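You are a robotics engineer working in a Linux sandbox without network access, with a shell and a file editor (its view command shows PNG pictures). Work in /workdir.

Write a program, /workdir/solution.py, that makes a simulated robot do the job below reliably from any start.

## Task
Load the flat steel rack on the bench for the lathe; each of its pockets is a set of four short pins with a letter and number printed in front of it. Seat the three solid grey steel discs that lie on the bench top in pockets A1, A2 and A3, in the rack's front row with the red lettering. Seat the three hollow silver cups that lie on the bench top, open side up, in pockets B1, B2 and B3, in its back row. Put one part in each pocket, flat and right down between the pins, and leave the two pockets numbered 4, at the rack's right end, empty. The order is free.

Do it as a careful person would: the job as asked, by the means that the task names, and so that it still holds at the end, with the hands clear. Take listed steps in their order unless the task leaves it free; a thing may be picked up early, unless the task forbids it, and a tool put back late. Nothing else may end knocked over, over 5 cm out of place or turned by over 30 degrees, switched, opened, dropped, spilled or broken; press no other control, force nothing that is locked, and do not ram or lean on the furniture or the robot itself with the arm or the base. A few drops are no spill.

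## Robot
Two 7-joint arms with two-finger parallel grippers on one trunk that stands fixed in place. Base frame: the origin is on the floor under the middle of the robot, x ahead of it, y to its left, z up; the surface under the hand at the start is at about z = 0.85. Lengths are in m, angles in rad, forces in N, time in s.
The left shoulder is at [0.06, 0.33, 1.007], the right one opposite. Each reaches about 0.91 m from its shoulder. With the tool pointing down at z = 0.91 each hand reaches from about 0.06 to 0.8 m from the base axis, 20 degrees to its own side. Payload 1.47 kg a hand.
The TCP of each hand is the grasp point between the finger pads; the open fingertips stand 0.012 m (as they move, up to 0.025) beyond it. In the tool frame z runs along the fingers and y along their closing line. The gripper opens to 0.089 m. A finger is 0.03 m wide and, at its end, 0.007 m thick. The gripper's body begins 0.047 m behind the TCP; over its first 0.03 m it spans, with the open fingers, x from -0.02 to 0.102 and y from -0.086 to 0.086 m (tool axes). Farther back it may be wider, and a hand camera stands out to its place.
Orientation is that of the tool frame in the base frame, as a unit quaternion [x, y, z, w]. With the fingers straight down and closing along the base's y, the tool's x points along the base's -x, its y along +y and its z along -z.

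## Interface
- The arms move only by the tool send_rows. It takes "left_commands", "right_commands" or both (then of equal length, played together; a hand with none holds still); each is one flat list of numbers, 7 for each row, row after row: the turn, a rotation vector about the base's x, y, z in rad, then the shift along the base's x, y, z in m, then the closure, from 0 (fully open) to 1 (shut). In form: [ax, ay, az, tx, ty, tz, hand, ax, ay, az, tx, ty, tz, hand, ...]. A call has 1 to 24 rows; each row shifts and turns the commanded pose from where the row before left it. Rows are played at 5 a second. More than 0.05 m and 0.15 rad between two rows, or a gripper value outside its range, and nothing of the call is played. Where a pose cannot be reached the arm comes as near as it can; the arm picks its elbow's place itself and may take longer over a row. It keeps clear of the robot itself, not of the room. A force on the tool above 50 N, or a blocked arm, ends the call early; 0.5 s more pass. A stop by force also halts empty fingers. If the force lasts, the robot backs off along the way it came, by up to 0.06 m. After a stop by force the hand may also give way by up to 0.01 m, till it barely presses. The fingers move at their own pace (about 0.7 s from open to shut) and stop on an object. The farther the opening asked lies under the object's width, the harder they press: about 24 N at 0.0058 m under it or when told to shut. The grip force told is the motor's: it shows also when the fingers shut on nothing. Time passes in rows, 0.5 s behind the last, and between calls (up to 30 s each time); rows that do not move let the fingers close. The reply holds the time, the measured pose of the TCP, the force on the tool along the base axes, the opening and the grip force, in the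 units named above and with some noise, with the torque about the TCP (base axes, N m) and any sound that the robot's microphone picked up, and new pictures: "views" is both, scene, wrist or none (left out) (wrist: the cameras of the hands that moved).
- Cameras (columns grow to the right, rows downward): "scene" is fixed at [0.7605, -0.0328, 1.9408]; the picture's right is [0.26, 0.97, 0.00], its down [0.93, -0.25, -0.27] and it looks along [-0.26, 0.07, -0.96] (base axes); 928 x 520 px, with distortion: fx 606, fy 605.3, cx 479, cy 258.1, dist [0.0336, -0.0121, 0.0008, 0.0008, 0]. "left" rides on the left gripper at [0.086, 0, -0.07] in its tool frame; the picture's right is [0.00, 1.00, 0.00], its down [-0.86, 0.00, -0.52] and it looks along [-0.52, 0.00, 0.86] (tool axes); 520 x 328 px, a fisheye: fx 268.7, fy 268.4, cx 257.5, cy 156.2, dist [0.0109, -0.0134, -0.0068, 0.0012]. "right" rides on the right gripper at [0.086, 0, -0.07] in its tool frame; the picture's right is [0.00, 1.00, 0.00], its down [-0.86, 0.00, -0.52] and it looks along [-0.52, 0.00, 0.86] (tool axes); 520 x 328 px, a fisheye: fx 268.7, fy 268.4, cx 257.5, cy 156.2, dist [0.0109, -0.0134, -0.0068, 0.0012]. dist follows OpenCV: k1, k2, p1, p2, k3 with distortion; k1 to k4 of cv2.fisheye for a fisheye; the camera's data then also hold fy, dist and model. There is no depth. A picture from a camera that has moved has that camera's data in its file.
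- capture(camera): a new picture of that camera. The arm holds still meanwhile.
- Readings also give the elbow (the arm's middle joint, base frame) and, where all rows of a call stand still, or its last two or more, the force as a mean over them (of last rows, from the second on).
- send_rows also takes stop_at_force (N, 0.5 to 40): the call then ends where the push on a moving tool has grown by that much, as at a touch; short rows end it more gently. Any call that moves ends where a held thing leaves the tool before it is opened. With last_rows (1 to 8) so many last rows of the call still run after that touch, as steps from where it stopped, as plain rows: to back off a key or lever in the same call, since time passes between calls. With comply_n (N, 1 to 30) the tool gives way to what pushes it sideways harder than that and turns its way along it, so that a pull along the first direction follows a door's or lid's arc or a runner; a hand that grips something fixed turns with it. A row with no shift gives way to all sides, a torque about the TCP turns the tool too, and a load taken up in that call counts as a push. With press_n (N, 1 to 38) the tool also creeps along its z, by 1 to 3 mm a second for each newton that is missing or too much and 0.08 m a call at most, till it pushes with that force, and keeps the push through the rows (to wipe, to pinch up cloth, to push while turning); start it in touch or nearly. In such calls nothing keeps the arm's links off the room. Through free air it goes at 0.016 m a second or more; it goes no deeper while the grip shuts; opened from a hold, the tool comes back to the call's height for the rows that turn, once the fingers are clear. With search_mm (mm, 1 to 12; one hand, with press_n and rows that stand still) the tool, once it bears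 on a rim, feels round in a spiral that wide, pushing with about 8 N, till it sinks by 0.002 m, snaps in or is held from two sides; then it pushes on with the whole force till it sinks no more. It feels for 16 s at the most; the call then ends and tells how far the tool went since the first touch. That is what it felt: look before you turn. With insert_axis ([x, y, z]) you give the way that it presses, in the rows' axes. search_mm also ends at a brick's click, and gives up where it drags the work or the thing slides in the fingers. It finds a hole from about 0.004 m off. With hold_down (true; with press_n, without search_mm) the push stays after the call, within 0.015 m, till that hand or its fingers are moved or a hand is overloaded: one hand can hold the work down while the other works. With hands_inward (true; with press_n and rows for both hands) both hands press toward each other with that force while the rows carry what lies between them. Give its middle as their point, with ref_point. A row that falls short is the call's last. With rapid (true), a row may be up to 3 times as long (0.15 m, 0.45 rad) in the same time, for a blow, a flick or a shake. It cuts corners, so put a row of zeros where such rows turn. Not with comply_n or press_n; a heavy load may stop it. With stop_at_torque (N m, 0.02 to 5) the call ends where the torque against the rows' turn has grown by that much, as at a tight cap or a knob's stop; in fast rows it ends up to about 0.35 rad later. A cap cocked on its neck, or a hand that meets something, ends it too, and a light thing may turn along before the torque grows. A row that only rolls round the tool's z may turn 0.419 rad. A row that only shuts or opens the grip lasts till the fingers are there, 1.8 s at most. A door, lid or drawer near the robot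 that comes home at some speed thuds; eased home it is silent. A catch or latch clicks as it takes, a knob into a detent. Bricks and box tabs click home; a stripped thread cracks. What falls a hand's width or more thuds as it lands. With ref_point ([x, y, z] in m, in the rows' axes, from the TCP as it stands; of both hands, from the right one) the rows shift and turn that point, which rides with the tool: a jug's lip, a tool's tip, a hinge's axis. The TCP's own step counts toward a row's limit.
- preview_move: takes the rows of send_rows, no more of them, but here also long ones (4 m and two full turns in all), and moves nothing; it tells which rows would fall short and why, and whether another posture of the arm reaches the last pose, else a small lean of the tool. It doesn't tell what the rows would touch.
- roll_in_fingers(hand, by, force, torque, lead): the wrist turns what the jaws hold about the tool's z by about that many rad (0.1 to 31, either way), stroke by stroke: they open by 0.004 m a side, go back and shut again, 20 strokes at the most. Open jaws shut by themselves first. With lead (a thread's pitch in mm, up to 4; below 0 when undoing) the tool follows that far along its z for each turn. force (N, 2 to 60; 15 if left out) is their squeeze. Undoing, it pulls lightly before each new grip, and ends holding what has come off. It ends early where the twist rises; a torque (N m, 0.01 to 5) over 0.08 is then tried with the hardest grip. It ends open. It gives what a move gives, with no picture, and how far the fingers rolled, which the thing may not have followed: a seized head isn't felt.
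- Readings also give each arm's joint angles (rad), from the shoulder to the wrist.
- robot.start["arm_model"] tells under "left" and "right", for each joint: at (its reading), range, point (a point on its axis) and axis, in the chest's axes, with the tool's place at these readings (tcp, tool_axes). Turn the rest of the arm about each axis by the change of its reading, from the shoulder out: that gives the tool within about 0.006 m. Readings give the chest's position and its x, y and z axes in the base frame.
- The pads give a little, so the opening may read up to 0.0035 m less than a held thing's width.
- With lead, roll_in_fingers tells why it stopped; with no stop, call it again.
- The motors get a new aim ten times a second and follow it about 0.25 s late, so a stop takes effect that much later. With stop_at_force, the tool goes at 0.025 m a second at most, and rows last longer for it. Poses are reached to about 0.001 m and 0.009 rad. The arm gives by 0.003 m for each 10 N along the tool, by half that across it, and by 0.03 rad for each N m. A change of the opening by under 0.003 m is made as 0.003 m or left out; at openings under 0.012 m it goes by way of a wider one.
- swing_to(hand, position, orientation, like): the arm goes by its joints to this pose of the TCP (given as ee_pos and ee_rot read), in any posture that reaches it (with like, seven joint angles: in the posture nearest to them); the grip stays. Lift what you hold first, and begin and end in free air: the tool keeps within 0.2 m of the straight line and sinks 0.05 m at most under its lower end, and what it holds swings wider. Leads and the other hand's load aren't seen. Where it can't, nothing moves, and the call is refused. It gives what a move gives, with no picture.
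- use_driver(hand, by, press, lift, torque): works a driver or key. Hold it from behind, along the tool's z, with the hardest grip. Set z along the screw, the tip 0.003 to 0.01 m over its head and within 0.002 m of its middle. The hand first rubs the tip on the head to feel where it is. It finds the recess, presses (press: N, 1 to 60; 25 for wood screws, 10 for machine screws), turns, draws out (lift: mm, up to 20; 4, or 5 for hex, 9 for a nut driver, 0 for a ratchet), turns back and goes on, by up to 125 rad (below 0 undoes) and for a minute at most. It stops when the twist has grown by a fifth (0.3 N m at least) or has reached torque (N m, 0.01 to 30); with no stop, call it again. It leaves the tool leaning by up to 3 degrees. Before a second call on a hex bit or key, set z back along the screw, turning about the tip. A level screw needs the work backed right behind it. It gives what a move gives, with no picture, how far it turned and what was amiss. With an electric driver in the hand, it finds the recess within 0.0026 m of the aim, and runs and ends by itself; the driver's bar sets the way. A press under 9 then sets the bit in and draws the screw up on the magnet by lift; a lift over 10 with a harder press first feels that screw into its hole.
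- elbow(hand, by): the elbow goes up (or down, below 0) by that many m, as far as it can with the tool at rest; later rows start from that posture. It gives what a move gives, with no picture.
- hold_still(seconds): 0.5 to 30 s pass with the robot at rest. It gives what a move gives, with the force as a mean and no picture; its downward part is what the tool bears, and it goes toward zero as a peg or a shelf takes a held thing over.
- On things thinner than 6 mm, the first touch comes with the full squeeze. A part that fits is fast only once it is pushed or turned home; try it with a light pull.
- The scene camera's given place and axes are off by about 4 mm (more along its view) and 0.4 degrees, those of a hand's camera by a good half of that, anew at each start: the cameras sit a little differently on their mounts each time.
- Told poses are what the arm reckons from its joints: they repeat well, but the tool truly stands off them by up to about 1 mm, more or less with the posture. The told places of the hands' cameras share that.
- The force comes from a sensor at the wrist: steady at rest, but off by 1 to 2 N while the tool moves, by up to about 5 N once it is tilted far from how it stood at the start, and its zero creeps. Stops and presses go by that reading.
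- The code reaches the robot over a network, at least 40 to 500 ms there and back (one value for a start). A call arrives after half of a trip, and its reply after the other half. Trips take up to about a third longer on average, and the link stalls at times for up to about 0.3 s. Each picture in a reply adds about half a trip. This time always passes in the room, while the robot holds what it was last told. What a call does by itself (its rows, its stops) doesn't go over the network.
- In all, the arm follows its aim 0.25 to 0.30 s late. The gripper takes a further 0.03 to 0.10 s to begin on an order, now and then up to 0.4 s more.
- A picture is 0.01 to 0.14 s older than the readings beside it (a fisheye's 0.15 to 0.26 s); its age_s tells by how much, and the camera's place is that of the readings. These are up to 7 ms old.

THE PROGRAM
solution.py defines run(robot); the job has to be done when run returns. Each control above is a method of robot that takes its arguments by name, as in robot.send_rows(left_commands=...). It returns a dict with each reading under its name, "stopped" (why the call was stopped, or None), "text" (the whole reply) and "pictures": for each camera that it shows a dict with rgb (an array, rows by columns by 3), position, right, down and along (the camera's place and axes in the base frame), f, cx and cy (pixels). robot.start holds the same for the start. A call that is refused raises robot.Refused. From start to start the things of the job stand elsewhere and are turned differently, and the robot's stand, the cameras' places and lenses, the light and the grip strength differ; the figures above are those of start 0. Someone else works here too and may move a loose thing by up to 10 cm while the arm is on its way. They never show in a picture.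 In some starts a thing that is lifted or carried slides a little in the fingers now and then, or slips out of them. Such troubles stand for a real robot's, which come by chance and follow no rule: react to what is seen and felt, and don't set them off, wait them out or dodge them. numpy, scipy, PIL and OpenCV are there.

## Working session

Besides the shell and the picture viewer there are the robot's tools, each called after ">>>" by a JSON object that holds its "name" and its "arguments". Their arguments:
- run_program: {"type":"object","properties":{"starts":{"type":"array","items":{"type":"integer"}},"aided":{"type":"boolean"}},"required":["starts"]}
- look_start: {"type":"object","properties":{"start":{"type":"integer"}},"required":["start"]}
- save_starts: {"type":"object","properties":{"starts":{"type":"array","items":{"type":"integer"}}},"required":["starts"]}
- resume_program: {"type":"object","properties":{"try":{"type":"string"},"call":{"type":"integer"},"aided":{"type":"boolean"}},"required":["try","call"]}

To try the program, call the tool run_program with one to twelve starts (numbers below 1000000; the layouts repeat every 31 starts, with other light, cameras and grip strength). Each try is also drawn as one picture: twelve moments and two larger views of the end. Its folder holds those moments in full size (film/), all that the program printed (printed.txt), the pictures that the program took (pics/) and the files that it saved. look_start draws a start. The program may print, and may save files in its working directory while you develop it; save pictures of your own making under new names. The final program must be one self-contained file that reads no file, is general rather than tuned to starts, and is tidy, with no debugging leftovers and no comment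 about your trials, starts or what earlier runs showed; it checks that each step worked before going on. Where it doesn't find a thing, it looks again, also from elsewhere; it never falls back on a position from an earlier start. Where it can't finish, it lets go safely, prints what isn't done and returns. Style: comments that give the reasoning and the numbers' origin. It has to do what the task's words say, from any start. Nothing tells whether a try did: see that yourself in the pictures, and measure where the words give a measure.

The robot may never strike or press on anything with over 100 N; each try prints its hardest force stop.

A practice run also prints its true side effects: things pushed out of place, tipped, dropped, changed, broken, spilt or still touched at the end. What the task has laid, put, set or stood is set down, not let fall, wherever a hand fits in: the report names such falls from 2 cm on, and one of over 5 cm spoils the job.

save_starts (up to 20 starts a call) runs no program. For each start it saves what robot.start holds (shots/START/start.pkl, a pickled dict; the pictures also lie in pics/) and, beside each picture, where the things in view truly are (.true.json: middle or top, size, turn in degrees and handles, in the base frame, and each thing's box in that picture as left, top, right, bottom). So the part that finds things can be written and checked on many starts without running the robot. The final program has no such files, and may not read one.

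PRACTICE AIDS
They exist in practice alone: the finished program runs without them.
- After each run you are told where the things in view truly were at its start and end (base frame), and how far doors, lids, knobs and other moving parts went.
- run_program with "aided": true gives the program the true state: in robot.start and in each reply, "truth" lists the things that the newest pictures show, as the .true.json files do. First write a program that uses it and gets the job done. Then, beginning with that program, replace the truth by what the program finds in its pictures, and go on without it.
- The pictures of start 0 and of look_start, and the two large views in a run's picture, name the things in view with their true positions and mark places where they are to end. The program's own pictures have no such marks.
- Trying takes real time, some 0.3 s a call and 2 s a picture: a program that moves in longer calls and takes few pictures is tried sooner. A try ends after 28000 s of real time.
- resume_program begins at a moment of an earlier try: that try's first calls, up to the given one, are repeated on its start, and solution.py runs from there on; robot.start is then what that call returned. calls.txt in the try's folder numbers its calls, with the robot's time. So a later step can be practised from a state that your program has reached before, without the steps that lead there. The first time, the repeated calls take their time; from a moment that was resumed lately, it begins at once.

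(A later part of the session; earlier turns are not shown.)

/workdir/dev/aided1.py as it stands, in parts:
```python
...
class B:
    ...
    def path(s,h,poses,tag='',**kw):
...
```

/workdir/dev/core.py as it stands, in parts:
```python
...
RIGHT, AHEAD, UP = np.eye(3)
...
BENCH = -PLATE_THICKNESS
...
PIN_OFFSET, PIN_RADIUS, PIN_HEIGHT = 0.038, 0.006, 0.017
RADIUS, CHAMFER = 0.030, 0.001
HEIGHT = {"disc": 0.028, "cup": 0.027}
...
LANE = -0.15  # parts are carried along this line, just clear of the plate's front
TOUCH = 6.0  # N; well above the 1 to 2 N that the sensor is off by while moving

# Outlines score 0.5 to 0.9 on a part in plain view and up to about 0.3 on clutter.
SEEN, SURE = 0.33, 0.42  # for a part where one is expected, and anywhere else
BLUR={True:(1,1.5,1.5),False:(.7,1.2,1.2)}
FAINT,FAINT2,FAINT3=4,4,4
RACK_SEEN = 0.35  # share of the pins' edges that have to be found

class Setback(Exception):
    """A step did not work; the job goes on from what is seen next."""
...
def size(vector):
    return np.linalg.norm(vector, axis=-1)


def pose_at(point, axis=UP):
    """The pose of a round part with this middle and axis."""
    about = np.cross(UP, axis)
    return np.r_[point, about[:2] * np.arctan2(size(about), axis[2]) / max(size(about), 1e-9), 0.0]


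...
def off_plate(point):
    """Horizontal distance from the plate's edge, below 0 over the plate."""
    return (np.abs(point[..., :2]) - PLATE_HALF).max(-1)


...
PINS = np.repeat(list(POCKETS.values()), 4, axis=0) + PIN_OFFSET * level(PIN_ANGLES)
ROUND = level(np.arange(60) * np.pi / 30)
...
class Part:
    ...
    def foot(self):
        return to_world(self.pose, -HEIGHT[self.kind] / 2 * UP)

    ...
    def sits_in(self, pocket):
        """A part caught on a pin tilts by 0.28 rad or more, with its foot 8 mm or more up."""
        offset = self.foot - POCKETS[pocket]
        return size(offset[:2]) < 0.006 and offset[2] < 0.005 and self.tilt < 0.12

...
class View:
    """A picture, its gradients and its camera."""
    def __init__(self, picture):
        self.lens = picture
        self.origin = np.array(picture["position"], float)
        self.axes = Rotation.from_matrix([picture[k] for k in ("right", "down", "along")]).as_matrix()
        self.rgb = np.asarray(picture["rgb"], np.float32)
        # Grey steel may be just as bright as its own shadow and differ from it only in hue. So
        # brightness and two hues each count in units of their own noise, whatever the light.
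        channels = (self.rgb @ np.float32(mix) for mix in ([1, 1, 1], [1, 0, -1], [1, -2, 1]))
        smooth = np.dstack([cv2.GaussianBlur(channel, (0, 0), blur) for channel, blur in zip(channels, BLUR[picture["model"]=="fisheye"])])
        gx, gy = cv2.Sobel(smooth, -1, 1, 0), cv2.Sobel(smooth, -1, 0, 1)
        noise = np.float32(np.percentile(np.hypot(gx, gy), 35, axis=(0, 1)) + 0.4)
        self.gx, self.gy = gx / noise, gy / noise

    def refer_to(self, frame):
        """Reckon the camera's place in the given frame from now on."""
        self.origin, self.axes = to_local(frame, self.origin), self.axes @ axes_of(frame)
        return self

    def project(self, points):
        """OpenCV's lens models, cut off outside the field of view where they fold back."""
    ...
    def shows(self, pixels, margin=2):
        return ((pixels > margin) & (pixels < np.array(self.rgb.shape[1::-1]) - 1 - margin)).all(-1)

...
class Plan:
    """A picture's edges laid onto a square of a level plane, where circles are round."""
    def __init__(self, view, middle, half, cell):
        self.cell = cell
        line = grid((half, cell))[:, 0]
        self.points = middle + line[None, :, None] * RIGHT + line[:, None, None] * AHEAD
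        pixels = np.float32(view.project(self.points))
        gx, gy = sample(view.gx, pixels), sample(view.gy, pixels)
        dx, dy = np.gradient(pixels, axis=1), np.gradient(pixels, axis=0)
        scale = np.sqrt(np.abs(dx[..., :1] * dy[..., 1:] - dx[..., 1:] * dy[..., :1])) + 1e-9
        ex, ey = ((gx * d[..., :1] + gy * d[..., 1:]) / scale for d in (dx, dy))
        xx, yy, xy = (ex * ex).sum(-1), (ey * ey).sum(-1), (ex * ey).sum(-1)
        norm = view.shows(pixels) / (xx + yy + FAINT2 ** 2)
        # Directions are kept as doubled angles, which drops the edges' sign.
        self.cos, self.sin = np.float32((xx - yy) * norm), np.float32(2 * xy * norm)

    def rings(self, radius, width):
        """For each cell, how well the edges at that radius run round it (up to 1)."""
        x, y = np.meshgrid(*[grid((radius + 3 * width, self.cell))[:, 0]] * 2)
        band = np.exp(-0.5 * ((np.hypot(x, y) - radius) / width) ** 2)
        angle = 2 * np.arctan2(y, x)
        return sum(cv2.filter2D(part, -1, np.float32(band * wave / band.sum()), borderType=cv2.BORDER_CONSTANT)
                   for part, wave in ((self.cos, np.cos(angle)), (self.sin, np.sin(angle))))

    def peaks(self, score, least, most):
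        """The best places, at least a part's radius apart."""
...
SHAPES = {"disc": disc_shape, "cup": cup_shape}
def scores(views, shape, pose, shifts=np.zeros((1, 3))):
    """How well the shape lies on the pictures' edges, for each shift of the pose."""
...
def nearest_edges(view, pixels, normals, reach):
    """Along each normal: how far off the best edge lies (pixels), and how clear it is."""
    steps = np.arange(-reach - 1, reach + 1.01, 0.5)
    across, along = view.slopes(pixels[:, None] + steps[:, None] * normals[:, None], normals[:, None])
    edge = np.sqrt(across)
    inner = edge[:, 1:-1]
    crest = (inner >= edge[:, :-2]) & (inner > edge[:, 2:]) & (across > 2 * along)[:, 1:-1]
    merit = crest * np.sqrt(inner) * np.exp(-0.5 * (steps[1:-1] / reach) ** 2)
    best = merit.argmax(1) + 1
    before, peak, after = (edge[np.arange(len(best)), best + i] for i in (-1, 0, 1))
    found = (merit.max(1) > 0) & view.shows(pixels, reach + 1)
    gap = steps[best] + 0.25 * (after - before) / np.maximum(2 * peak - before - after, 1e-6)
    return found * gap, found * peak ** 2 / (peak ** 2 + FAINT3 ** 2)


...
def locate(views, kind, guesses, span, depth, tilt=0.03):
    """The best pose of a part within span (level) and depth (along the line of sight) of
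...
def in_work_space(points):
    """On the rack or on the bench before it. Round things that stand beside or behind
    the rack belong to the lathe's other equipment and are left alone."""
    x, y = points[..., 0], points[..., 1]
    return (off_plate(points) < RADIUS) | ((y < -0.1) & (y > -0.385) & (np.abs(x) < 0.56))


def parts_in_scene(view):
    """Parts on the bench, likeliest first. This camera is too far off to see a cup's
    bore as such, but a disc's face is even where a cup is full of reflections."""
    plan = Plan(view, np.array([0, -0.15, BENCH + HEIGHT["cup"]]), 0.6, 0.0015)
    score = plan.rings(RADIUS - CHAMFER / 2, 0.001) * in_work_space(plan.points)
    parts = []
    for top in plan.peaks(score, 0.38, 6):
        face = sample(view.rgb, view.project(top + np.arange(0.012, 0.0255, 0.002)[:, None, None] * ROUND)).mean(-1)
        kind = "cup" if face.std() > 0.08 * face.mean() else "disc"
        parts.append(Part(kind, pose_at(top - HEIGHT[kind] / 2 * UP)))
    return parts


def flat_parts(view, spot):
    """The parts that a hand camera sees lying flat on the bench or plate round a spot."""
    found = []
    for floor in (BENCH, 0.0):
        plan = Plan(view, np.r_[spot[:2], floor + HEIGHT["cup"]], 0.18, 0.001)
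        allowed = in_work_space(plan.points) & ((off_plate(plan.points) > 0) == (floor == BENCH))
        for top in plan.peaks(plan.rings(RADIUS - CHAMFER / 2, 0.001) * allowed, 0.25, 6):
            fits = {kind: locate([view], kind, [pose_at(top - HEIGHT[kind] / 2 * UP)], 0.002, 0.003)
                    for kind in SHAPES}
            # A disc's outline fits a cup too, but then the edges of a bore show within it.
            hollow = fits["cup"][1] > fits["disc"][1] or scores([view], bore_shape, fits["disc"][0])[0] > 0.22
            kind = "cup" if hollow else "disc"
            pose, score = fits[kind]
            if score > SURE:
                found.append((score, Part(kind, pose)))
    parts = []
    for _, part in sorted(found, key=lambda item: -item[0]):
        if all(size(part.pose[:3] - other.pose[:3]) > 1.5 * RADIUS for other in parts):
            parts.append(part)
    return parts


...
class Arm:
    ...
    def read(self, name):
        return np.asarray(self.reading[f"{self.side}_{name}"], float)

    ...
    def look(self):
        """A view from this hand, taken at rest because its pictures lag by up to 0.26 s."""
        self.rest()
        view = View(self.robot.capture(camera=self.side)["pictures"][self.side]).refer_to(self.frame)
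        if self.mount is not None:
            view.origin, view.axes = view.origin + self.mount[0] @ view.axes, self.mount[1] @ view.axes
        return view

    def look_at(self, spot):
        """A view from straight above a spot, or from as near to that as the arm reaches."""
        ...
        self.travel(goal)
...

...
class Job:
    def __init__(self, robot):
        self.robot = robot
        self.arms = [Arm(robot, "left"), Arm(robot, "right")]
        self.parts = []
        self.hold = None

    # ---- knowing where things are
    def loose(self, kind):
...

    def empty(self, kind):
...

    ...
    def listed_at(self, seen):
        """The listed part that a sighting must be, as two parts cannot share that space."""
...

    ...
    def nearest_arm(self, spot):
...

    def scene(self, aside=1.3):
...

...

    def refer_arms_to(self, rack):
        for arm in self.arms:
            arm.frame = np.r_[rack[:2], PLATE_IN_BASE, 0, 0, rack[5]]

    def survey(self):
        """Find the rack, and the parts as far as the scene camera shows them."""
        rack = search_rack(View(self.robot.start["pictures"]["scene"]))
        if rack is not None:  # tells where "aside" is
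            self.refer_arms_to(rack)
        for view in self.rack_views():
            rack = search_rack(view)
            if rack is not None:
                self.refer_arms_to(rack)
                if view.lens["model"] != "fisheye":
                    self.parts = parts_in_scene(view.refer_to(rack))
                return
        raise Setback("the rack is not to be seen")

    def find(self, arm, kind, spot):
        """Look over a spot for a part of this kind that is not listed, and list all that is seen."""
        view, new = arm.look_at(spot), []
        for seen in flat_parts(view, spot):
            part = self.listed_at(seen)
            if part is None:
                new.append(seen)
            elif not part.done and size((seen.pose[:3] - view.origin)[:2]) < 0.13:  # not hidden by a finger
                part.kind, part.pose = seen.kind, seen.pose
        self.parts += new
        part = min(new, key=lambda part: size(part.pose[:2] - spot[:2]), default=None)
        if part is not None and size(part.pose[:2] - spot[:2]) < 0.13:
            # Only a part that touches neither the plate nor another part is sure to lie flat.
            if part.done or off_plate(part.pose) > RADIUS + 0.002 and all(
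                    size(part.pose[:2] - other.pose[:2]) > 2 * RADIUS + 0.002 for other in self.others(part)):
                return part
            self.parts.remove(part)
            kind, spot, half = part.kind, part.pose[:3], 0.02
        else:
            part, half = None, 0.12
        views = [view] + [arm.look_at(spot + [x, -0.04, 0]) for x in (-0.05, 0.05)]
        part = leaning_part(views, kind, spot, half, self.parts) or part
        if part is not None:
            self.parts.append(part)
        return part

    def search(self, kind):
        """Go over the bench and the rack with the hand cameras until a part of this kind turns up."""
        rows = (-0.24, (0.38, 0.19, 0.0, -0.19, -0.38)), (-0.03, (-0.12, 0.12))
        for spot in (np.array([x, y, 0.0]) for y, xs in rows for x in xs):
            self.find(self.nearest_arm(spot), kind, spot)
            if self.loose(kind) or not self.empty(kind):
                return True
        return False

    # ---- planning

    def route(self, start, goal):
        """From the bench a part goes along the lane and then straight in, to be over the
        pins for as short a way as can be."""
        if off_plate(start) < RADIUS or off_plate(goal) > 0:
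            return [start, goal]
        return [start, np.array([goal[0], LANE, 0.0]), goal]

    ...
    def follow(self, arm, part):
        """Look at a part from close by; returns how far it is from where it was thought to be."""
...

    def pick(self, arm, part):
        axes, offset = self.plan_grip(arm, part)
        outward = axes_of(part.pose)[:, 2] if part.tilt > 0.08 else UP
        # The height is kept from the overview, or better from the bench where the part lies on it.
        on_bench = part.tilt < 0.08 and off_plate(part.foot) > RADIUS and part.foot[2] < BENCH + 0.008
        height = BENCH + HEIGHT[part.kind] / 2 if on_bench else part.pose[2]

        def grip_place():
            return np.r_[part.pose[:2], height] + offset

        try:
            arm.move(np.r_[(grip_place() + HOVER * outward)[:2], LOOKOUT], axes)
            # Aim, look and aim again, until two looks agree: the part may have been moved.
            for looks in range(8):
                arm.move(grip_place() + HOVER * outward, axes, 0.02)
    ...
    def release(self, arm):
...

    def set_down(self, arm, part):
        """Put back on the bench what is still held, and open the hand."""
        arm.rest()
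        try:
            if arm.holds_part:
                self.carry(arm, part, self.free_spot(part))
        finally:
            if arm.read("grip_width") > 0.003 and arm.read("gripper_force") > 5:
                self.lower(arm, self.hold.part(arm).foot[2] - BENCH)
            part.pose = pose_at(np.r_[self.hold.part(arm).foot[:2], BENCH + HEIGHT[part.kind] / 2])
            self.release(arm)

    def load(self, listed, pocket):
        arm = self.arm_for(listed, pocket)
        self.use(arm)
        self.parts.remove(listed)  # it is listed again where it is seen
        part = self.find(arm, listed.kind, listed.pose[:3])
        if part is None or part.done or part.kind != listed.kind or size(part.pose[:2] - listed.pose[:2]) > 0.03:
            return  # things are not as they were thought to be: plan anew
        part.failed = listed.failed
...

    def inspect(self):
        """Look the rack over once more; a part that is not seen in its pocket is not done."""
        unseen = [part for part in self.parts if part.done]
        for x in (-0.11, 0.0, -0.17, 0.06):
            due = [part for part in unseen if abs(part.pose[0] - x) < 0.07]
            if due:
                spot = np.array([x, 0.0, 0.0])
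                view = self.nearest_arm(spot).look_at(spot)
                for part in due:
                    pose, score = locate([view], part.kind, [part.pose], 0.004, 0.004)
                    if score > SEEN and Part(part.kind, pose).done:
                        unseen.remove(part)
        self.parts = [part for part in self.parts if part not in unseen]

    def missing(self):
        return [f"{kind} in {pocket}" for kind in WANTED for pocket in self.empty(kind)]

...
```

View /workdir/dev/m.png

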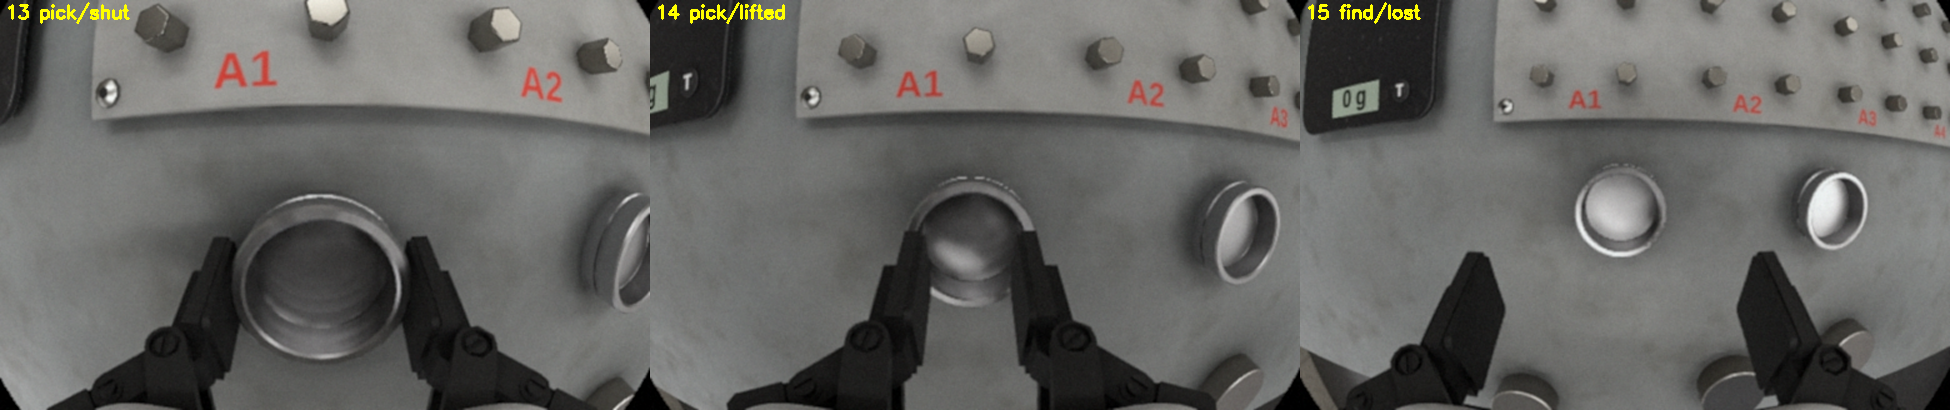

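```bash
cd /workdir && cat > /tmp/p.py <<'EOF'
s=open('/workdir/dev/core.py').read()
def rep(a,b,n=1):
    global s
    assert s.count(a)==n,(a,s.count(a))
    s=s.replace(a,b)
rep('''# Outlines score 0.5 to 0.9 on a part in plain view and up to about 0.3 on clutter.
SEEN, SURE = 0.33, 0.42  # for a part where one is expected, and anywhere else
BLUR={True:(1,1.5,1.5),False:(.7,1.2,1.2)}
FAINT,FAINT2,FAINT3=4,4,4
''','''FAINT = 2.0  # an edge this many times as strong as the picture's noise counts half
# Outlines score 0.6 to 0.9 on a part in plain view and up to about 0.4 on clutter.
SEEN, SURE = 0.45, 0.54  # for a part where one is expected, and anywhere else
''')
rep('''        channels = (self.rgb @ np.float32(mix) for mix in ([1, 1, 1], [1, 0, -1], [1, -2, 1]))
        smooth = np.dstack([cv2.GaussianBlur(channel, (0, 0), blur) for channel, blur in zip(channels, BLUR[picture["model"]=="fisheye"])])
''','''        # The scene camera is smoothed less: a pin is only 7 pixels wide there.
        blur = 1.0 if picture["model"] == "fisheye" else 0.7
        smooth = np.dstack([cv2.GaussianBlur(self.rgb @ np.float32(mix), (0, 0), blur + more)
                            for mix, more in (([1, 1, 1], 0), ([1, 0, -1], 0.5), ([1, -2, 1], 0.5))])
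''')
rep("FAINT2 ** 2","(2 * FAINT) ** 2")
rep("FAINT3 ** 2","(2 * FAINT) ** 2")
a=s.index("def flat_parts(view, spot):");b=s.index("    parts = []\n    for _, part in sorted(found")
s=s[:a]+'''def flat_parts(view, spot):
    """The parts that a hand camera sees lying flat on the bench or plate round a spot."""
    found = []
    for floor in (BENCH, 0.0):
        plan = Plan(view, np.r_[spot[:2], floor + HEIGHT["cup"]], 0.18, 0.001)
        allowed = in_work_space(plan.points) & ((off_plate(plan.points) > 0) == (floor == BENCH))
        for top in plan.peaks(plan.rings(RADIUS - CHAMFER / 2, 0.001) * allowed, 0.15, 6):
            if size((PINS - top)[:, :2]).min() < RADIUS:
                continue
            fits = {kind: locate([view], kind, [pose_at(top - HEIGHT[kind] / 2 * UP)], 0.002, 0.003)
                    for kind in SHAPES}
            # A disc's outline fits a cup too, but then the edges of a bore show within it.
            hollow = fits["cup"][1] > fits["disc"][1] or scores([view], bore_shape, fits["disc"][0])[0] > 0.33
            kind = "cup" if hollow else "disc"
            pose, score = fits[kind]
            if score > (SEEN if size((top - spot)[:2]) < RADIUS / 2 else SURE):
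                # One picture gives the distance poorly, but the height of a flat part is known.
                sight = pose[:3] - view.origin
                middle = view.origin + sight * (floor + HEIGHT[kind] / 2 - view.origin[2]) / sight[2]
                found.append((score, Part(kind, pose_at(middle))))
'''+s[b:]
rep('''            if part.done or off_plate(part.pose) > RADIUS + 0.002 and all(''','''            if off_plate(part.pose) > RADIUS + 0.002 and all(''')
rep('''        self.release(arm)
        try:
            self.follow(arm, part)
        except Setback:
            part.pose[2] += PIN_HEIGHT
            raise
        if not part.sits_in(pocket):
            raise Setback(f"the {part.kind} has not stayed flat in {pocket}")
''','''        self.release(arm)
        self.confirm(part, [arm.look()])
''')
a=s.index("    def inspect(self):");b=s.index("    def missing(self):")
s=s[:a]+'''    def confirm(self, part, views):
        """A part counts as seated only if it is seen so; else it is sought anew."""
        part.pose, score = locate(views, part.kind, [part.pose], 0.005, 0.006, tilt=0.06)
        if score < SEEN or not part.done:
            print(f"Looking again: a {part.kind} is not seen flat in its pocket")
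            self.parts.remove(part)
            self.find(self.nearest_arm(part.pose), part.kind, part.pose[:3])

    def inspect(self):
        """Look at each pocket from its left and its right, which gives a part's height well."""
        spots = [np.array([x, 0.01, 0.0]) for x in (0.11, 0.0, -0.11, -0.22)]
        views = [self.nearest_arm(spot).look_at(spot) for spot in spots]
        for part in [part for part in self.parts if part.done]:
            self.confirm(part, sorted(views, key=lambda view: size(view.origin - part.pose[:3]))[:2])

'''+s[b:]
rep('''        # The height is kept from the overview, or better from the bench where the part lies on it.
        on_bench = part.tilt < 0.08 and off_plate(part.foot) > RADIUS and part.foot[2] < BENCH + 0.008
        height = BENCH + HEIGHT[part.kind] / 2 if on_bench else part.pose[2]
''','''        height = part.pose[2]  # kept from the overview, as the close looks tell it less well
        on_bench = part.foot[2] < BENCH + 0.004
''')
open('/workdir/dev/core.py','w').write(s)
EOF
python3 /tmp/p.py; cat > dev/t_flat2.py <<'EOF'
import sys,time,pickle; sys.path.insert(0,'dev')
import core
from core import *
np.set_printoptions(precision=1,suppress=True,linewidth=220)
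E={};nv=0
for r in sys.argv[1:]:
  for v in pickle.load(open(f'runs/{r}/views.pkl','rb')):
    if not v['caller'].startswith(('find','inspect')):continue
    w=View(v['pic']);w.origin,w.axes=v['origin'],v['axes'];nv+=1
    T=v['true'];hit=set();out=[]
    for p in flat_parts(w,w.origin):
        j=np.argmin([size(c-p.pose[:3]) for k,c,t in T]);k,c,t=T[j];d=size((c-w.origin)[:2])
        s=scores([w],SHAPES[p.kind],p.pose)[0]
        if size(c-p.pose[:3])<0.02:
            hit.add(j);E.setdefault((k,d<0.13),[]).append([size((c-p.pose[:3])[:2])*1000,s*100,100*scores([w],bore_shape,p.pose)[0]])
            if k!=p.kind or size(c-p.pose[:3])>0.005:out.append(f"{'' if k==p.kind else 'WRONG'} {k} {s:.2f} e{(p.pose[:3]-c)*1000} d{d:.2f}")
        else: out.append(f"X {p.kind} {s:.2f} {p.pose[:2]*1000};")
    out+=[f'MISS {k} {(c-w.origin)[:2]*1000};' for j,(k,c,t) in enumerate(T) if j not in hit and size((c-w.origin)[:2])<0.12 and w.shows(w.project(c+0.03*ROUND+0.014*UP)).all()]
    if out:print(r,v['n'],*out)
print(nv)
for k in E: print(k,len(E[k]),np.percentile(E[k],[0,5,50,95,100],axis=0).T)
EOF
export OMP_NUM_THREADS=1 OPENBLAS_NUM_THREADS=1; time python3 dev/t_flat2.py 005_start0 005_start2 004_start5 004_start6 004_start21
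```

```text
005_start0 20  disc 0.55 e[ 8.3 12.   0. ] d0.15
005_start0 61 WRONG cup 0.56 e[-0.8 -0.3  1. ] d0.09
005_start0 64 WRONG cup 0.53 e[-0.3 -0.6  1. ] d0.10
005_start0 68 WRONG disc 0.57 e[-2.8 -0.5 -0.5] d0.17
005_start0 84 WRONG cup 0.61 e[-0.5 -0.1  1. ] d0.09
005_start0 87 WRONG cup 0.55 e[-0.4 -0.5  1. ] d0.10
005_start0 91 WRONG disc 0.57 e[-2.2 -0.7 -0.5] d0.17
005_start0 107 WRONG cup 0.58 e[-0.8 -0.1  1. ] d0.09
005_start0 110 WRONG cup 0.53 e[-0.6 -0.5  1. ] d0.10
005_start0 114 WRONG disc 0.55 e[-2.9 -0.6 -0.5] d0.17
005_start2 3 X disc 0.54 [ 186.6 -300.2];
005_start2 53 WRONG disc 0.64 e[-1.1 -0.7 -0.5] d0.17
004_start5 16 WRONG disc 0.58 e[-0.3 -0.1 -0.5] d0.19
004_start5 25  disc 0.62 e[-18.1   0.1   0. ] d0.19
004_start6 1  disc 0.55 e[-4.7 15.3  0. ] d0.18
004_start21 28 WRONG disc 0.59 e[-2.  -0.2 -0.5] d0.20
107
('disc', np.True_) 61 [[ 0.1  0.2  0.9  2.1  4.4]
 [56.5 64.3 76.3 95.1 95.8]
 [-2.4 -0.5  8.2 23.7 28.6]]
('cup', np.True_) 42 [[ 0.   0.2  0.5  1.5  1.9]
 [53.  55.3 78.5 91.7 93.4]
 [22.4 26.5 75.9 90.4 93. ]]
('disc', np.False_) 27 [[ 0.2  0.2  1.3 15.6 18.1]
 [54.7 55.3 65.7 88.7 94.3]
 [ 2.3  6.  23.  48.  56.6]]
('cup', np.False_) 24 [[ 0.2  0.4  1.2  2.6  2.8]
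 [55.5 55.8 74.9 91.7 92.3]
 [54.8 56.7 85.4 92.6 93.7]]
real	1m20.512s
user	1m19.162s
sys	0m2.217s
```

```bash
cd /workdir && cat > /tmp/p.py <<'EOF'
s=open('/workdir/dev/core.py').read()
def rep(a,b,n=1):
    global s
    assert s.count(a)==n,(a,s.count(a))
    s=s.replace(a,b)
rep('''def flat_parts(view, spot):
    """The parts that a hand camera sees lying flat on the bench or plate round a spot."""
    found = []
    for floor in (BENCH, 0.0):
        plan = Plan(view, np.r_[spot[:2], floor + HEIGHT["cup"]], 0.18, 0.001)
        allowed = in_work_space(plan.points) & ((off_plate(plan.points) > 0) == (floor == BENCH))
        for top in plan.peaks(plan.rings(RADIUS - CHAMFER / 2, 0.001) * allowed, 0.15, 6):
            if size((PINS - top)[:, :2]).min() < RADIUS:
                continue
''','''def flat_parts(view, spot):
    """The parts that a hand camera sees lying flat on the bench or plate round a spot.
    Only a part seen whole and steeply from above tells its kind for sure."""
    found = []
    for floor in (BENCH, 0.0):
        plan = Plan(view, np.r_[spot[:2], floor + HEIGHT["cup"]], 0.18, 0.001)
        allowed = (in_work_space(plan.points) & ((off_plate(plan.points) > 0) == (floor == BENCH))
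                   & (size((plan.points - view.origin)[..., :2]) < 0.145))
        for top in plan.peaks(plan.rings(RADIUS - CHAMFER / 2, 0.001) * allowed, 0.15, 6):
            if size((PINS - top)[:, :2]).min() < RADIUS or view.shows(view.project(top + RADIUS * ROUND)).mean() < 0.85:
                continue
''')
rep('''    for top in plan.peaks(score, 0.38, 6):''','''    for top in plan.peaks(score, 0.38, 8):''')
rep('''            elif not part.done and size((seen.pose[:3] - view.origin)[:2]) < 0.13:  # not hidden by a finger
''','''            elif not part.done:
''')
rep('''        self.parts = []
        self.hold = None
''','''        self.rack = None  # in the base frame, as first seen
        self.parts = []
        self.hold = None
''')
rep('''    def refer_arms_to(self, rack):
        for arm in self.arms:''','''    def refer_to(self, rack):
        self.rack = rack
        for arm in self.arms:''')
rep("self.refer_arms_to(rack)","self.refer_to(rack)",2)
rep("self.parts = parts_in_scene(view.refer_to(rack))","self.parts = parts_in_scene(view.refer_to(rack))[:6]")
a=s.index("    def search(self, kind):");b=s.index("    # ---- planning")
s=s[:a]+'''    def search(self, kind):
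        """Seek a part of this kind: where the scene camera shows one that is not listed, then all over."""
        spots = [seen.pose[:3] for seen in parts_in_scene(self.scene().refer_to(self.rack)) if not self.listed_at(seen)]
        for spot in spots + SEARCH_SPOTS:
            self.find(self.nearest_arm(spot), kind, spot)
            if self.loose(kind) or not self.empty(kind):
                return True
        return False

'''+s[b:]
rep('''TOUCH = 6.0''','''# From these places a hand camera covers the rack and the bench before it.
SEARCH_SPOTS = [np.array([x, y, 0.0]) for x, y in (
    (0.36, -0.16), (0.36, -0.29), (0.18, -0.29), (0.18, -0.16), (0.11, 0.01), (0.0, -0.16), (0.0, -0.29),
    (-0.11, 0.01), (-0.18, -0.16), (-0.18, -0.29), (-0.36, -0.29), (-0.36, -0.16))]
TOUCH = 6.0''')
open('/workdir/dev/core.py','w').write(s)
EOF
python3 /tmp/p.py; export OMP_NUM_THREADS=1 OPENBLAS_NUM_THREADS=1; time python3 dev/t_flat2.py 005_start0 005_start2 004_start5 004_start6 004_start21; cat dev/core.py dev/wrap.py > solution.py
```

```text
005_start0 20  disc 0.55 e[ 8.3 12.   0. ] d0.15
005_start0 37  disc 0.62 e[-16.2  -0.1   0. ] d0.16
107
('disc', np.True_) 61 [[ 0.1  0.2  0.9  2.1  4.4]
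 [56.5 64.3 76.3 95.1 95.8]
 [-2.4 -0.5  8.2 23.7 28.6]]
('cup', np.True_) 35 [[ 0.   0.2  0.4  1.6  1.9]
 [70.9 73.7 81.1 92.  93.4]
 [62.4 65.8 80.8 90.8 93. ]]
('disc', np.False_) 9 [[ 0.2  0.2  1.2 15.5 16.2]
 [55.2 57.9 83.4 91.9 94.1]
 [ 2.3  3.2 17.5 27.9 28. ]]
('cup', np.False_) 1 [[ 0.4  0.4  0.4  0.4  0.4]
 [88.8 88.8 88.8 88.8 88.8]
 [88.  88.  88.  88.  88. ]]
real	2m15.425s
user	1m45.229s
sys	0m3.430s
```

```bash
cd /workdir && cat > /tmp/p.py <<'EOF'
s=open('/workdir/dev/core.py').read()
def rep(a,b,n=1):
    global s
    assert s.count(a)==n,(a,s.count(a))
    s=s.replace(a,b)
rep('''        allowed = (in_work_space(plan.points) & ((off_plate(plan.points) > 0) == (floor == BENCH))
                   & (size((plan.points - view.origin)[..., :2]) < 0.145))
        for top in plan.peaks(plan.rings(RADIUS - CHAMFER / 2, 0.001) * allowed, 0.15, 6):
            if size((PINS - top)[:, :2]).min() < RADIUS or view.shows(view.project(top + RADIUS * ROUND)).mean() < 0.85:
                continue
''','''        allowed = in_work_space(plan.points) & ((off_plate(plan.points) > 0) == (floor == BENCH))
        for top in plan.peaks(plan.rings(RADIUS - CHAMFER / 2, 0.001) * allowed, 0.15, 8):
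            whole = view.shows(view.project(top + RADIUS * ROUND)).mean() > 0.85
            if not whole or size((top - view.origin)[:2]) > 0.14 or size((PINS - top)[:, :2]).min() < RADIUS:
                continue
''')
rep('fits["disc"][0])[0] > 0.33','fits["disc"][0])[0] > SEEN')
open('/workdir/dev/core.py','w').write(s)
EOF
python3 /tmp/p.py; cat dev/core.py dev/wrap.py > solution.py; python3 -c "import solution"
```

```text
(no output)
```

>>> {"name": "run_program", "arguments": {"starts": [0,5,6,21], "aided": true}}

```text
start 0: the program ran to its end; ended at 505 s after 297 calls; force stops 0; side effects: none; picture: runs/006_start0/film.png
truly, at the start (base frame, m): turned bearing cup middle [0.5, 0.1, 0.863], turned -90.0 degrees; rack pocket b1 top [0.715, -0.035, 0.862], turned -90.0 degrees; turned bearing cup middle [0.5, -0.06, 0.863], turned -90.0 degrees; rack pocket b2 top [0.715, -0.145, 0.862], turned -90.0 degrees; turned bearing cup middle [0.5, -0.22, 0.863], turned -90.0 degrees; rack pocket b3 top [0.715, -0.255, 0.862], turned -90.0 degrees; steel billet middle [0.384, 0.2, 0.864], turned 121.0 degrees; rack pocket a1 top [0.615, -0.035, 0.862], turned -90.0 degrees; steel billet middle [0.397, -0.206, 0.864], turned 171.0 degrees; rack pocket a2 top [0.615, -0.145, 0.862], turned -90.0 degrees; steel billet middle [0.372, -0.416, 0.864], turned 135.0 degrees; rack pocket a3 top [0.615, -0.255, 0.862], turned -90.0 degrees; pass tray middle [0.645, 0.405, 0.877], turned -90.0 degrees
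truly, at the end (base frame, m): turned bearing cup middle [0.716, -0.034, 0.875], turned -90.0 degrees; rack pocket b1 top [0.715, -0.035, 0.862], turned -90.0 degrees; turned bearing cup middle [0.716, -0.145, 0.875], turned -90.0 degrees; rack pocket b2 top [0.715, -0.145, 0.862], turned -90.0 degrees; turned bearing cup middle [0.715, -0.255, 0.875], turned -90.0 degrees; rack pocket b3 top [0.715, -0.255, 0.862], turned -90.0 degrees; steel billet middle [0.616, -0.035, 0.876], turned 124.0 degrees; rack pocket a1 top [0.615, -0.035, 0.862], turned -90.0 degrees; steel billet middle [0.615, -0.145, 0.876], turned 171.0 degrees; rack pocket a2 top [0.615, -0.145, 0.862], turned -90.0 degrees; steel billet middle [0.616, -0.255, 0.876], turned 120.0 degrees; rack pocket a3 top [0.615, -0.255, 0.862], turned -90.0 degrees
truly, parts that move: parts scale tare button slides from 0 (shut) to 2 (open) mm: -0 at the start, -0 to -0 on the way, -0 at the end; gauge plunger slides from 0 (shut) to 80 (open) mm: -0 at the start, -0 to -0 on the way, -0 at the end; right bench drawer slides from 0 (shut) to 380 (open) mm: 0 at the start, 0 to 0 on the way, 0 at the end; spray bottle trigger turns from 0 (shut) to 20 (open) degrees: -0 at the start, -0 to -0 on the way, -0 at the end; left bench drawer slides from 0 (shut) to 380 (open) mm: 0 at the start, 0 to 0 on the way, 0 at the end
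Trying again: the right hand was stopped in row 4 (right hand): the held thing left the tool; the commanded pose is now the measured one
Trying again: the right hand was stopped in row 9 (right hand): the held thing left the tool; the commanded pose is now the measured one
Trying again: the right hand was stopped in row 4 (right hand): the held thing left the tool; the commanded pose is now the measured one
All six parts are seated.

start 5: the program ran to its end; ended at 406 s after 233 calls; force stops 0; side effects: none; picture: runs/006_start5/film.png
truly, at the start (base frame, m): turned bearing cup middle [0.55, 0.2, 0.863], turned -90.0 degrees; rack pocket b1 top [0.765, 0.065, 0.862], turned -90.0 degrees; turned bearing cup middle [0.55, 0.04, 0.863], turned -90.0 degrees; rack pocket b2 top [0.765, -0.045, 0.862], turned -90.0 degrees; turned bearing cup middle [0.55, -0.12, 0.863], turned -90.0 degrees; rack pocket b3 top [0.765, -0.155, 0.862], turned -90.0 degrees; steel billet middle [0.384, -0.058, 0.864], turned 25.0 degrees; rack pocket a1 top [0.665, 0.065, 0.862], turned -90.0 degrees; steel billet middle [0.362, 0.129, 0.864], turned 66.0 degrees; rack pocket a2 top [0.665, -0.045, 0.862], turned -90.0 degrees; steel billet middle [0.407, -0.176, 0.864], turned -116.0 degrees; rack pocket a3 top [0.665, -0.155, 0.862], turned -90.0 degrees; parts scale tare button middle [0.639, 0.205, 0.869], slid to -0.0 (shut 0.0, open 0.002)
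truly, at the end (base frame, m): turned bearing cup middle [0.765, 0.064, 0.875], turned -90.0 degrees; rack pocket b1 top [0.765, 0.065, 0.862], turned -90.0 degrees; turned bearing cup middle [0.766, -0.045, 0.875], turned -91.0 degrees; rack pocket b2 top [0.765, -0.045, 0.862], turned -90.0 degrees; turned bearing cup middle [0.766, -0.155, 0.875], turned -90.0 degrees; rack pocket b3 top [0.765, -0.155, 0.862], turned -90.0 degrees; steel billet middle [0.666, 0.065, 0.876], turned 66.0 degrees; rack pocket a1 top [0.665, 0.065, 0.862], turned -90.0 degrees; steel billet middle [0.666, -0.045, 0.876], turned 23.0 degrees; rack pocket a2 top [0.665, -0.045, 0.862], turned -90.0 degrees; steel billet middle [0.666, -0.155, 0.876], turned -116.0 degrees; rack pocket a3 top [0.665, -0.155, 0.862], turned -90.0 degrees
truly, parts that move: parts scale tare button slides from 0 (shut) to 2 (open) mm: -0 at the start, -0 to -0 on the way, -0 at the end; gauge plunger slides from 0 (shut) to 80 (open) mm: -0 at the start, -0 to -0 on the way, -0 at the end; right bench drawer slides from 0 (shut) to 380 (open) mm: 0 at the start, 0 to 0 on the way, 0 at the end; spray bottle trigger turns from 0 (shut) to 20 (open) degrees: -0 at the start, -0 to -0 on the way, -0 at the end; left bench drawer slides from 0 (shut) to 380 (open) mm: 0 at the start, 0 to 0 on the way, 0 at the end
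All six parts are seated.

start 6: the program ran to its end; ended at 1411 s after 1169 calls; force stops 0; side effects: none; picture: runs/006_start6/film.png
truly, at the start (base frame, m): turned bearing cup middle [0.601, -0.318, 0.863], turned -135.0 degrees; rack pocket b1 top [0.658, -0.566, 0.862], turned -135.0 degrees; turned bearing cup middle [0.488, -0.431, 0.863], turned -135.0 degrees; rack pocket b2 top [0.58, -0.643, 0.862], turned -135.0 degrees; turned bearing cup middle [0.375, -0.544, 0.863], turned -135.0 degrees; rack pocket b3 top [0.502, -0.721, 0.862], turned -135.0 degrees; steel billet middle [0.478, -0.243, 0.864], turned 81.0 degrees; rack pocket a1 top [0.587, -0.495, 0.862], turned -135.0 degrees; steel billet middle [0.355, -0.296, 0.864], turned 158.0 degrees; rack pocket a2 top [0.509, -0.573, 0.862], turned -135.0 degrees; steel billet middle [0.253, -0.396, 0.864], turned -16.0 degrees; rack pocket a3 top [0.431, -0.65, 0.862], turned -135.0 degrees; gauge plunger middle [0.251, -0.916, 1.06], slid to -0.0 (shut 0.0, open 0.08); parts scale tare button middle [0.668, -0.377, 0.869], slid to -0.0 (shut 0.0, open 0.002)
truly, at the end (base frame, m): turned bearing cup middle [0.658, -0.566, 0.875], turned -143.0 degrees; rack pocket b1 top [0.658, -0.566, 0.862], turned -135.0 degrees; turned bearing cup middle [0.58, -0.644, 0.875], turned -139.0 degrees; rack pocket b2 top [0.58, -0.643, 0.862], turned -135.0 degrees; turned bearing cup middle [0.502, -0.721, 0.875], turned -136.0 degrees; rack pocket b3 top [0.502, -0.721, 0.862], turned -135.0 degrees; steel billet middle [0.478, -0.243, 0.864], turned 81.0 degrees; rack pocket a1 top [0.587, -0.495, 0.862], turned -135.0 degrees; steel billet middle [0.51, -0.573,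 0.876], turned 164.0 degrees; rack pocket a2 top [0.509, -0.573, 0.862], turned -135.0 degrees; steel billet middle [0.432, -0.65, 0.876], turned 59.0 degrees; rack pocket a3 top [0.431, -0.65, 0.862], turned -135.0 degrees
truly, parts that move: gauge plunger slides from 0 (shut) to 80 (open) mm: -0 at the start, -0 to -0 on the way, -0 at the end; parts scale tare button slides from 0 (shut) to 2 (open) mm: -0 at the start, -0 to -0 on the way, -0 at the end; spray bottle trigger turns from 0 (shut) to 20 (open) degrees: -0 at the start, -0 to -0 on the way, -0 at the end; left bench drawer slides from 0 (shut) to 380 (open) mm: 0 at the start, 0 to 0 on the way, 0 at the end; right bench drawer slides from 0 (shut) to 380 (open) mm: 0 at the start, 0 to 0 on the way, 0 at the end; press ram slides from 0 (shut) to 72 (open) mm: -0 at the start, -0 to -0 on the way, -0 at the end
Trying again: the fingers did not close on the disc
Trying again: the fingers did not close on the disc
Trying again: the fingers did not close on the disc
Trying again: the fingers did not close on the disc
Trying again: the fingers did not close on the disc
Trying again: the fingers did not close on the disc
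Trying again: the fingers did not close on the disc
Trying again: the fingers did not close on the disc
Trying again: the fingers did not close on the disc
Trying again: the disc is not between the fingers
Trying again: the right hand was stopped in row 9 (right hand): the force on the tool changed by as much as was asked; the commanded pose now lies on the row's line, as far along as the tool got
Trying again: the fingers did not close on the disc
Trying again: the fingers did not close on the disc
Trying again: the fingers did not close on the disc
Trying again: the fingers did not close on the disc
Trying again: the right hand was stopped in row 9 (right hand): the force on the tool changed by as much as was asked; the commanded pose now lies on the row's line, as far along as the tool got
Trying again: the fingers did not close on the disc
Trying again: the fingers did not close on the disc
Trying again: the fingers did not close on the disc
Trying again: the fingers did not close on the disc
Trying again: the fingers did not close on the disc
Trying again: the right hand was stopped in row 9 (right hand): the force on the tool changed by as much as was asked; the commanded pose now lies on the row's line, as far along as the tool got
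Trying again: the fingers did not close on the disc
Trying again: the right hand was stopped in row 7 (right hand): the force on the tool changed by as much as was asked; the commanded pose now lies on the row's line, as far along as the tool got
Trying again: the fingers did not close on the disc
Trying again: the fingers did not close on the disc
Trying again: the fingers did not close on the disc
Trying again: the fingers did not close on the disc
Trying again: the right hand was stopped in row 9 (right hand): the force on the tool changed by as much as was asked; the commanded pose now lies on the row's line, as far along as the tool got
Trying again: the fingers did not close on the disc
Trying again: the fingers did not close on the disc
Trying again: the fingers did not close on the disc
Trying again: the fingers did not close on the disc
Trying again: the disc is not between the fingers
Not done: disc in A1

start 21: the program ran to its end; ended at 332 s after 237 calls; force stops 0; side effects: none; picture: runs/006_start21/film.png
truly, at the start (base frame, m): turned bearing cup middle [0.55, 0.05, 0.863], turned -90.0 degrees; rack pocket b1 top [0.765, -0.085, 0.862], turned -90.0 degrees; turned bearing cup middle [0.55, -0.11, 0.863], turned -90.0 degrees; rack pocket b2 top [0.765, -0.195, 0.862], turned -90.0 degrees; turned bearing cup middle [0.55, -0.27, 0.863], turned -90.0 degrees; rack pocket b3 top [0.765, -0.305, 0.862], turned -90.0 degrees; steel billet middle [0.436, -0.206, 0.864], turned 148.0 degrees; rack pocket a1 top [0.665, -0.085, 0.862], turned -90.0 degrees; steel billet middle [0.358, -0.366, 0.864], turned 79.0 degrees; rack pocket a2 top [0.665, -0.195, 0.862], turned -90.0 degrees; steel billet middle [0.571, -0.51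, 0.864], turned -15.0 degrees; rack pocket a3 top [0.665, -0.305, 0.862], turned -90.0 degrees; parts scale tare button middle [0.639, 0.055, 0.869], slid to -0.0 (shut 0.0, open 0.002)
truly, at the end (base frame, m): turned bearing cup middle [0.765, -0.085, 0.875], turned -86.0 degrees; rack pocket b1 top [0.765, -0.085, 0.862], turned -90.0 degrees; turned bearing cup middle [0.766, -0.195, 0.875], turned -90.0 degrees; rack pocket b2 top [0.765, -0.195, 0.862], turned -90.0 degrees; turned bearing cup middle [0.766, -0.305, 0.875], turned -98.0 degrees; rack pocket b3 top [0.765, -0.305, 0.862], turned -90.0 degrees; steel billet middle [0.666, -0.086, 0.876], turned 148.0 degrees; rack pocket a1 top [0.665, -0.085, 0.862], turned -90.0 degrees; steel billet middle [0.665, -0.195, 0.876], turned 36.0 degrees; rack pocket a2 top [0.665, -0.195, 0.862], turned -90.0 degrees; steel billet middle [0.665, -0.305, 0.876], turned -15.0 degrees; rack pocket a3 top [0.665, -0.305, 0.862], turned -90.0 degrees
truly, parts that move: parts scale tare button slides from 0 (shut) to 2 (open) mm: -0 at the start, -0 to -0 on the way, -0 at the end; gauge plunger slides from 0 (shut) to 80 (open) mm: -0 at the start, -0 to -0 on the way, -0 at the end; left bench drawer slides from 0 (shut) to 380 (open) mm: 0 at the start, 0 to 0 on the way, 0 at the end; right bench drawer slides from 0 (shut) to 380 (open) mm: 0 at the start, 0 to 0 on the way, 0 at the end
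Trying again: the cup is no longer where it was seen
All six parts are seated.
```

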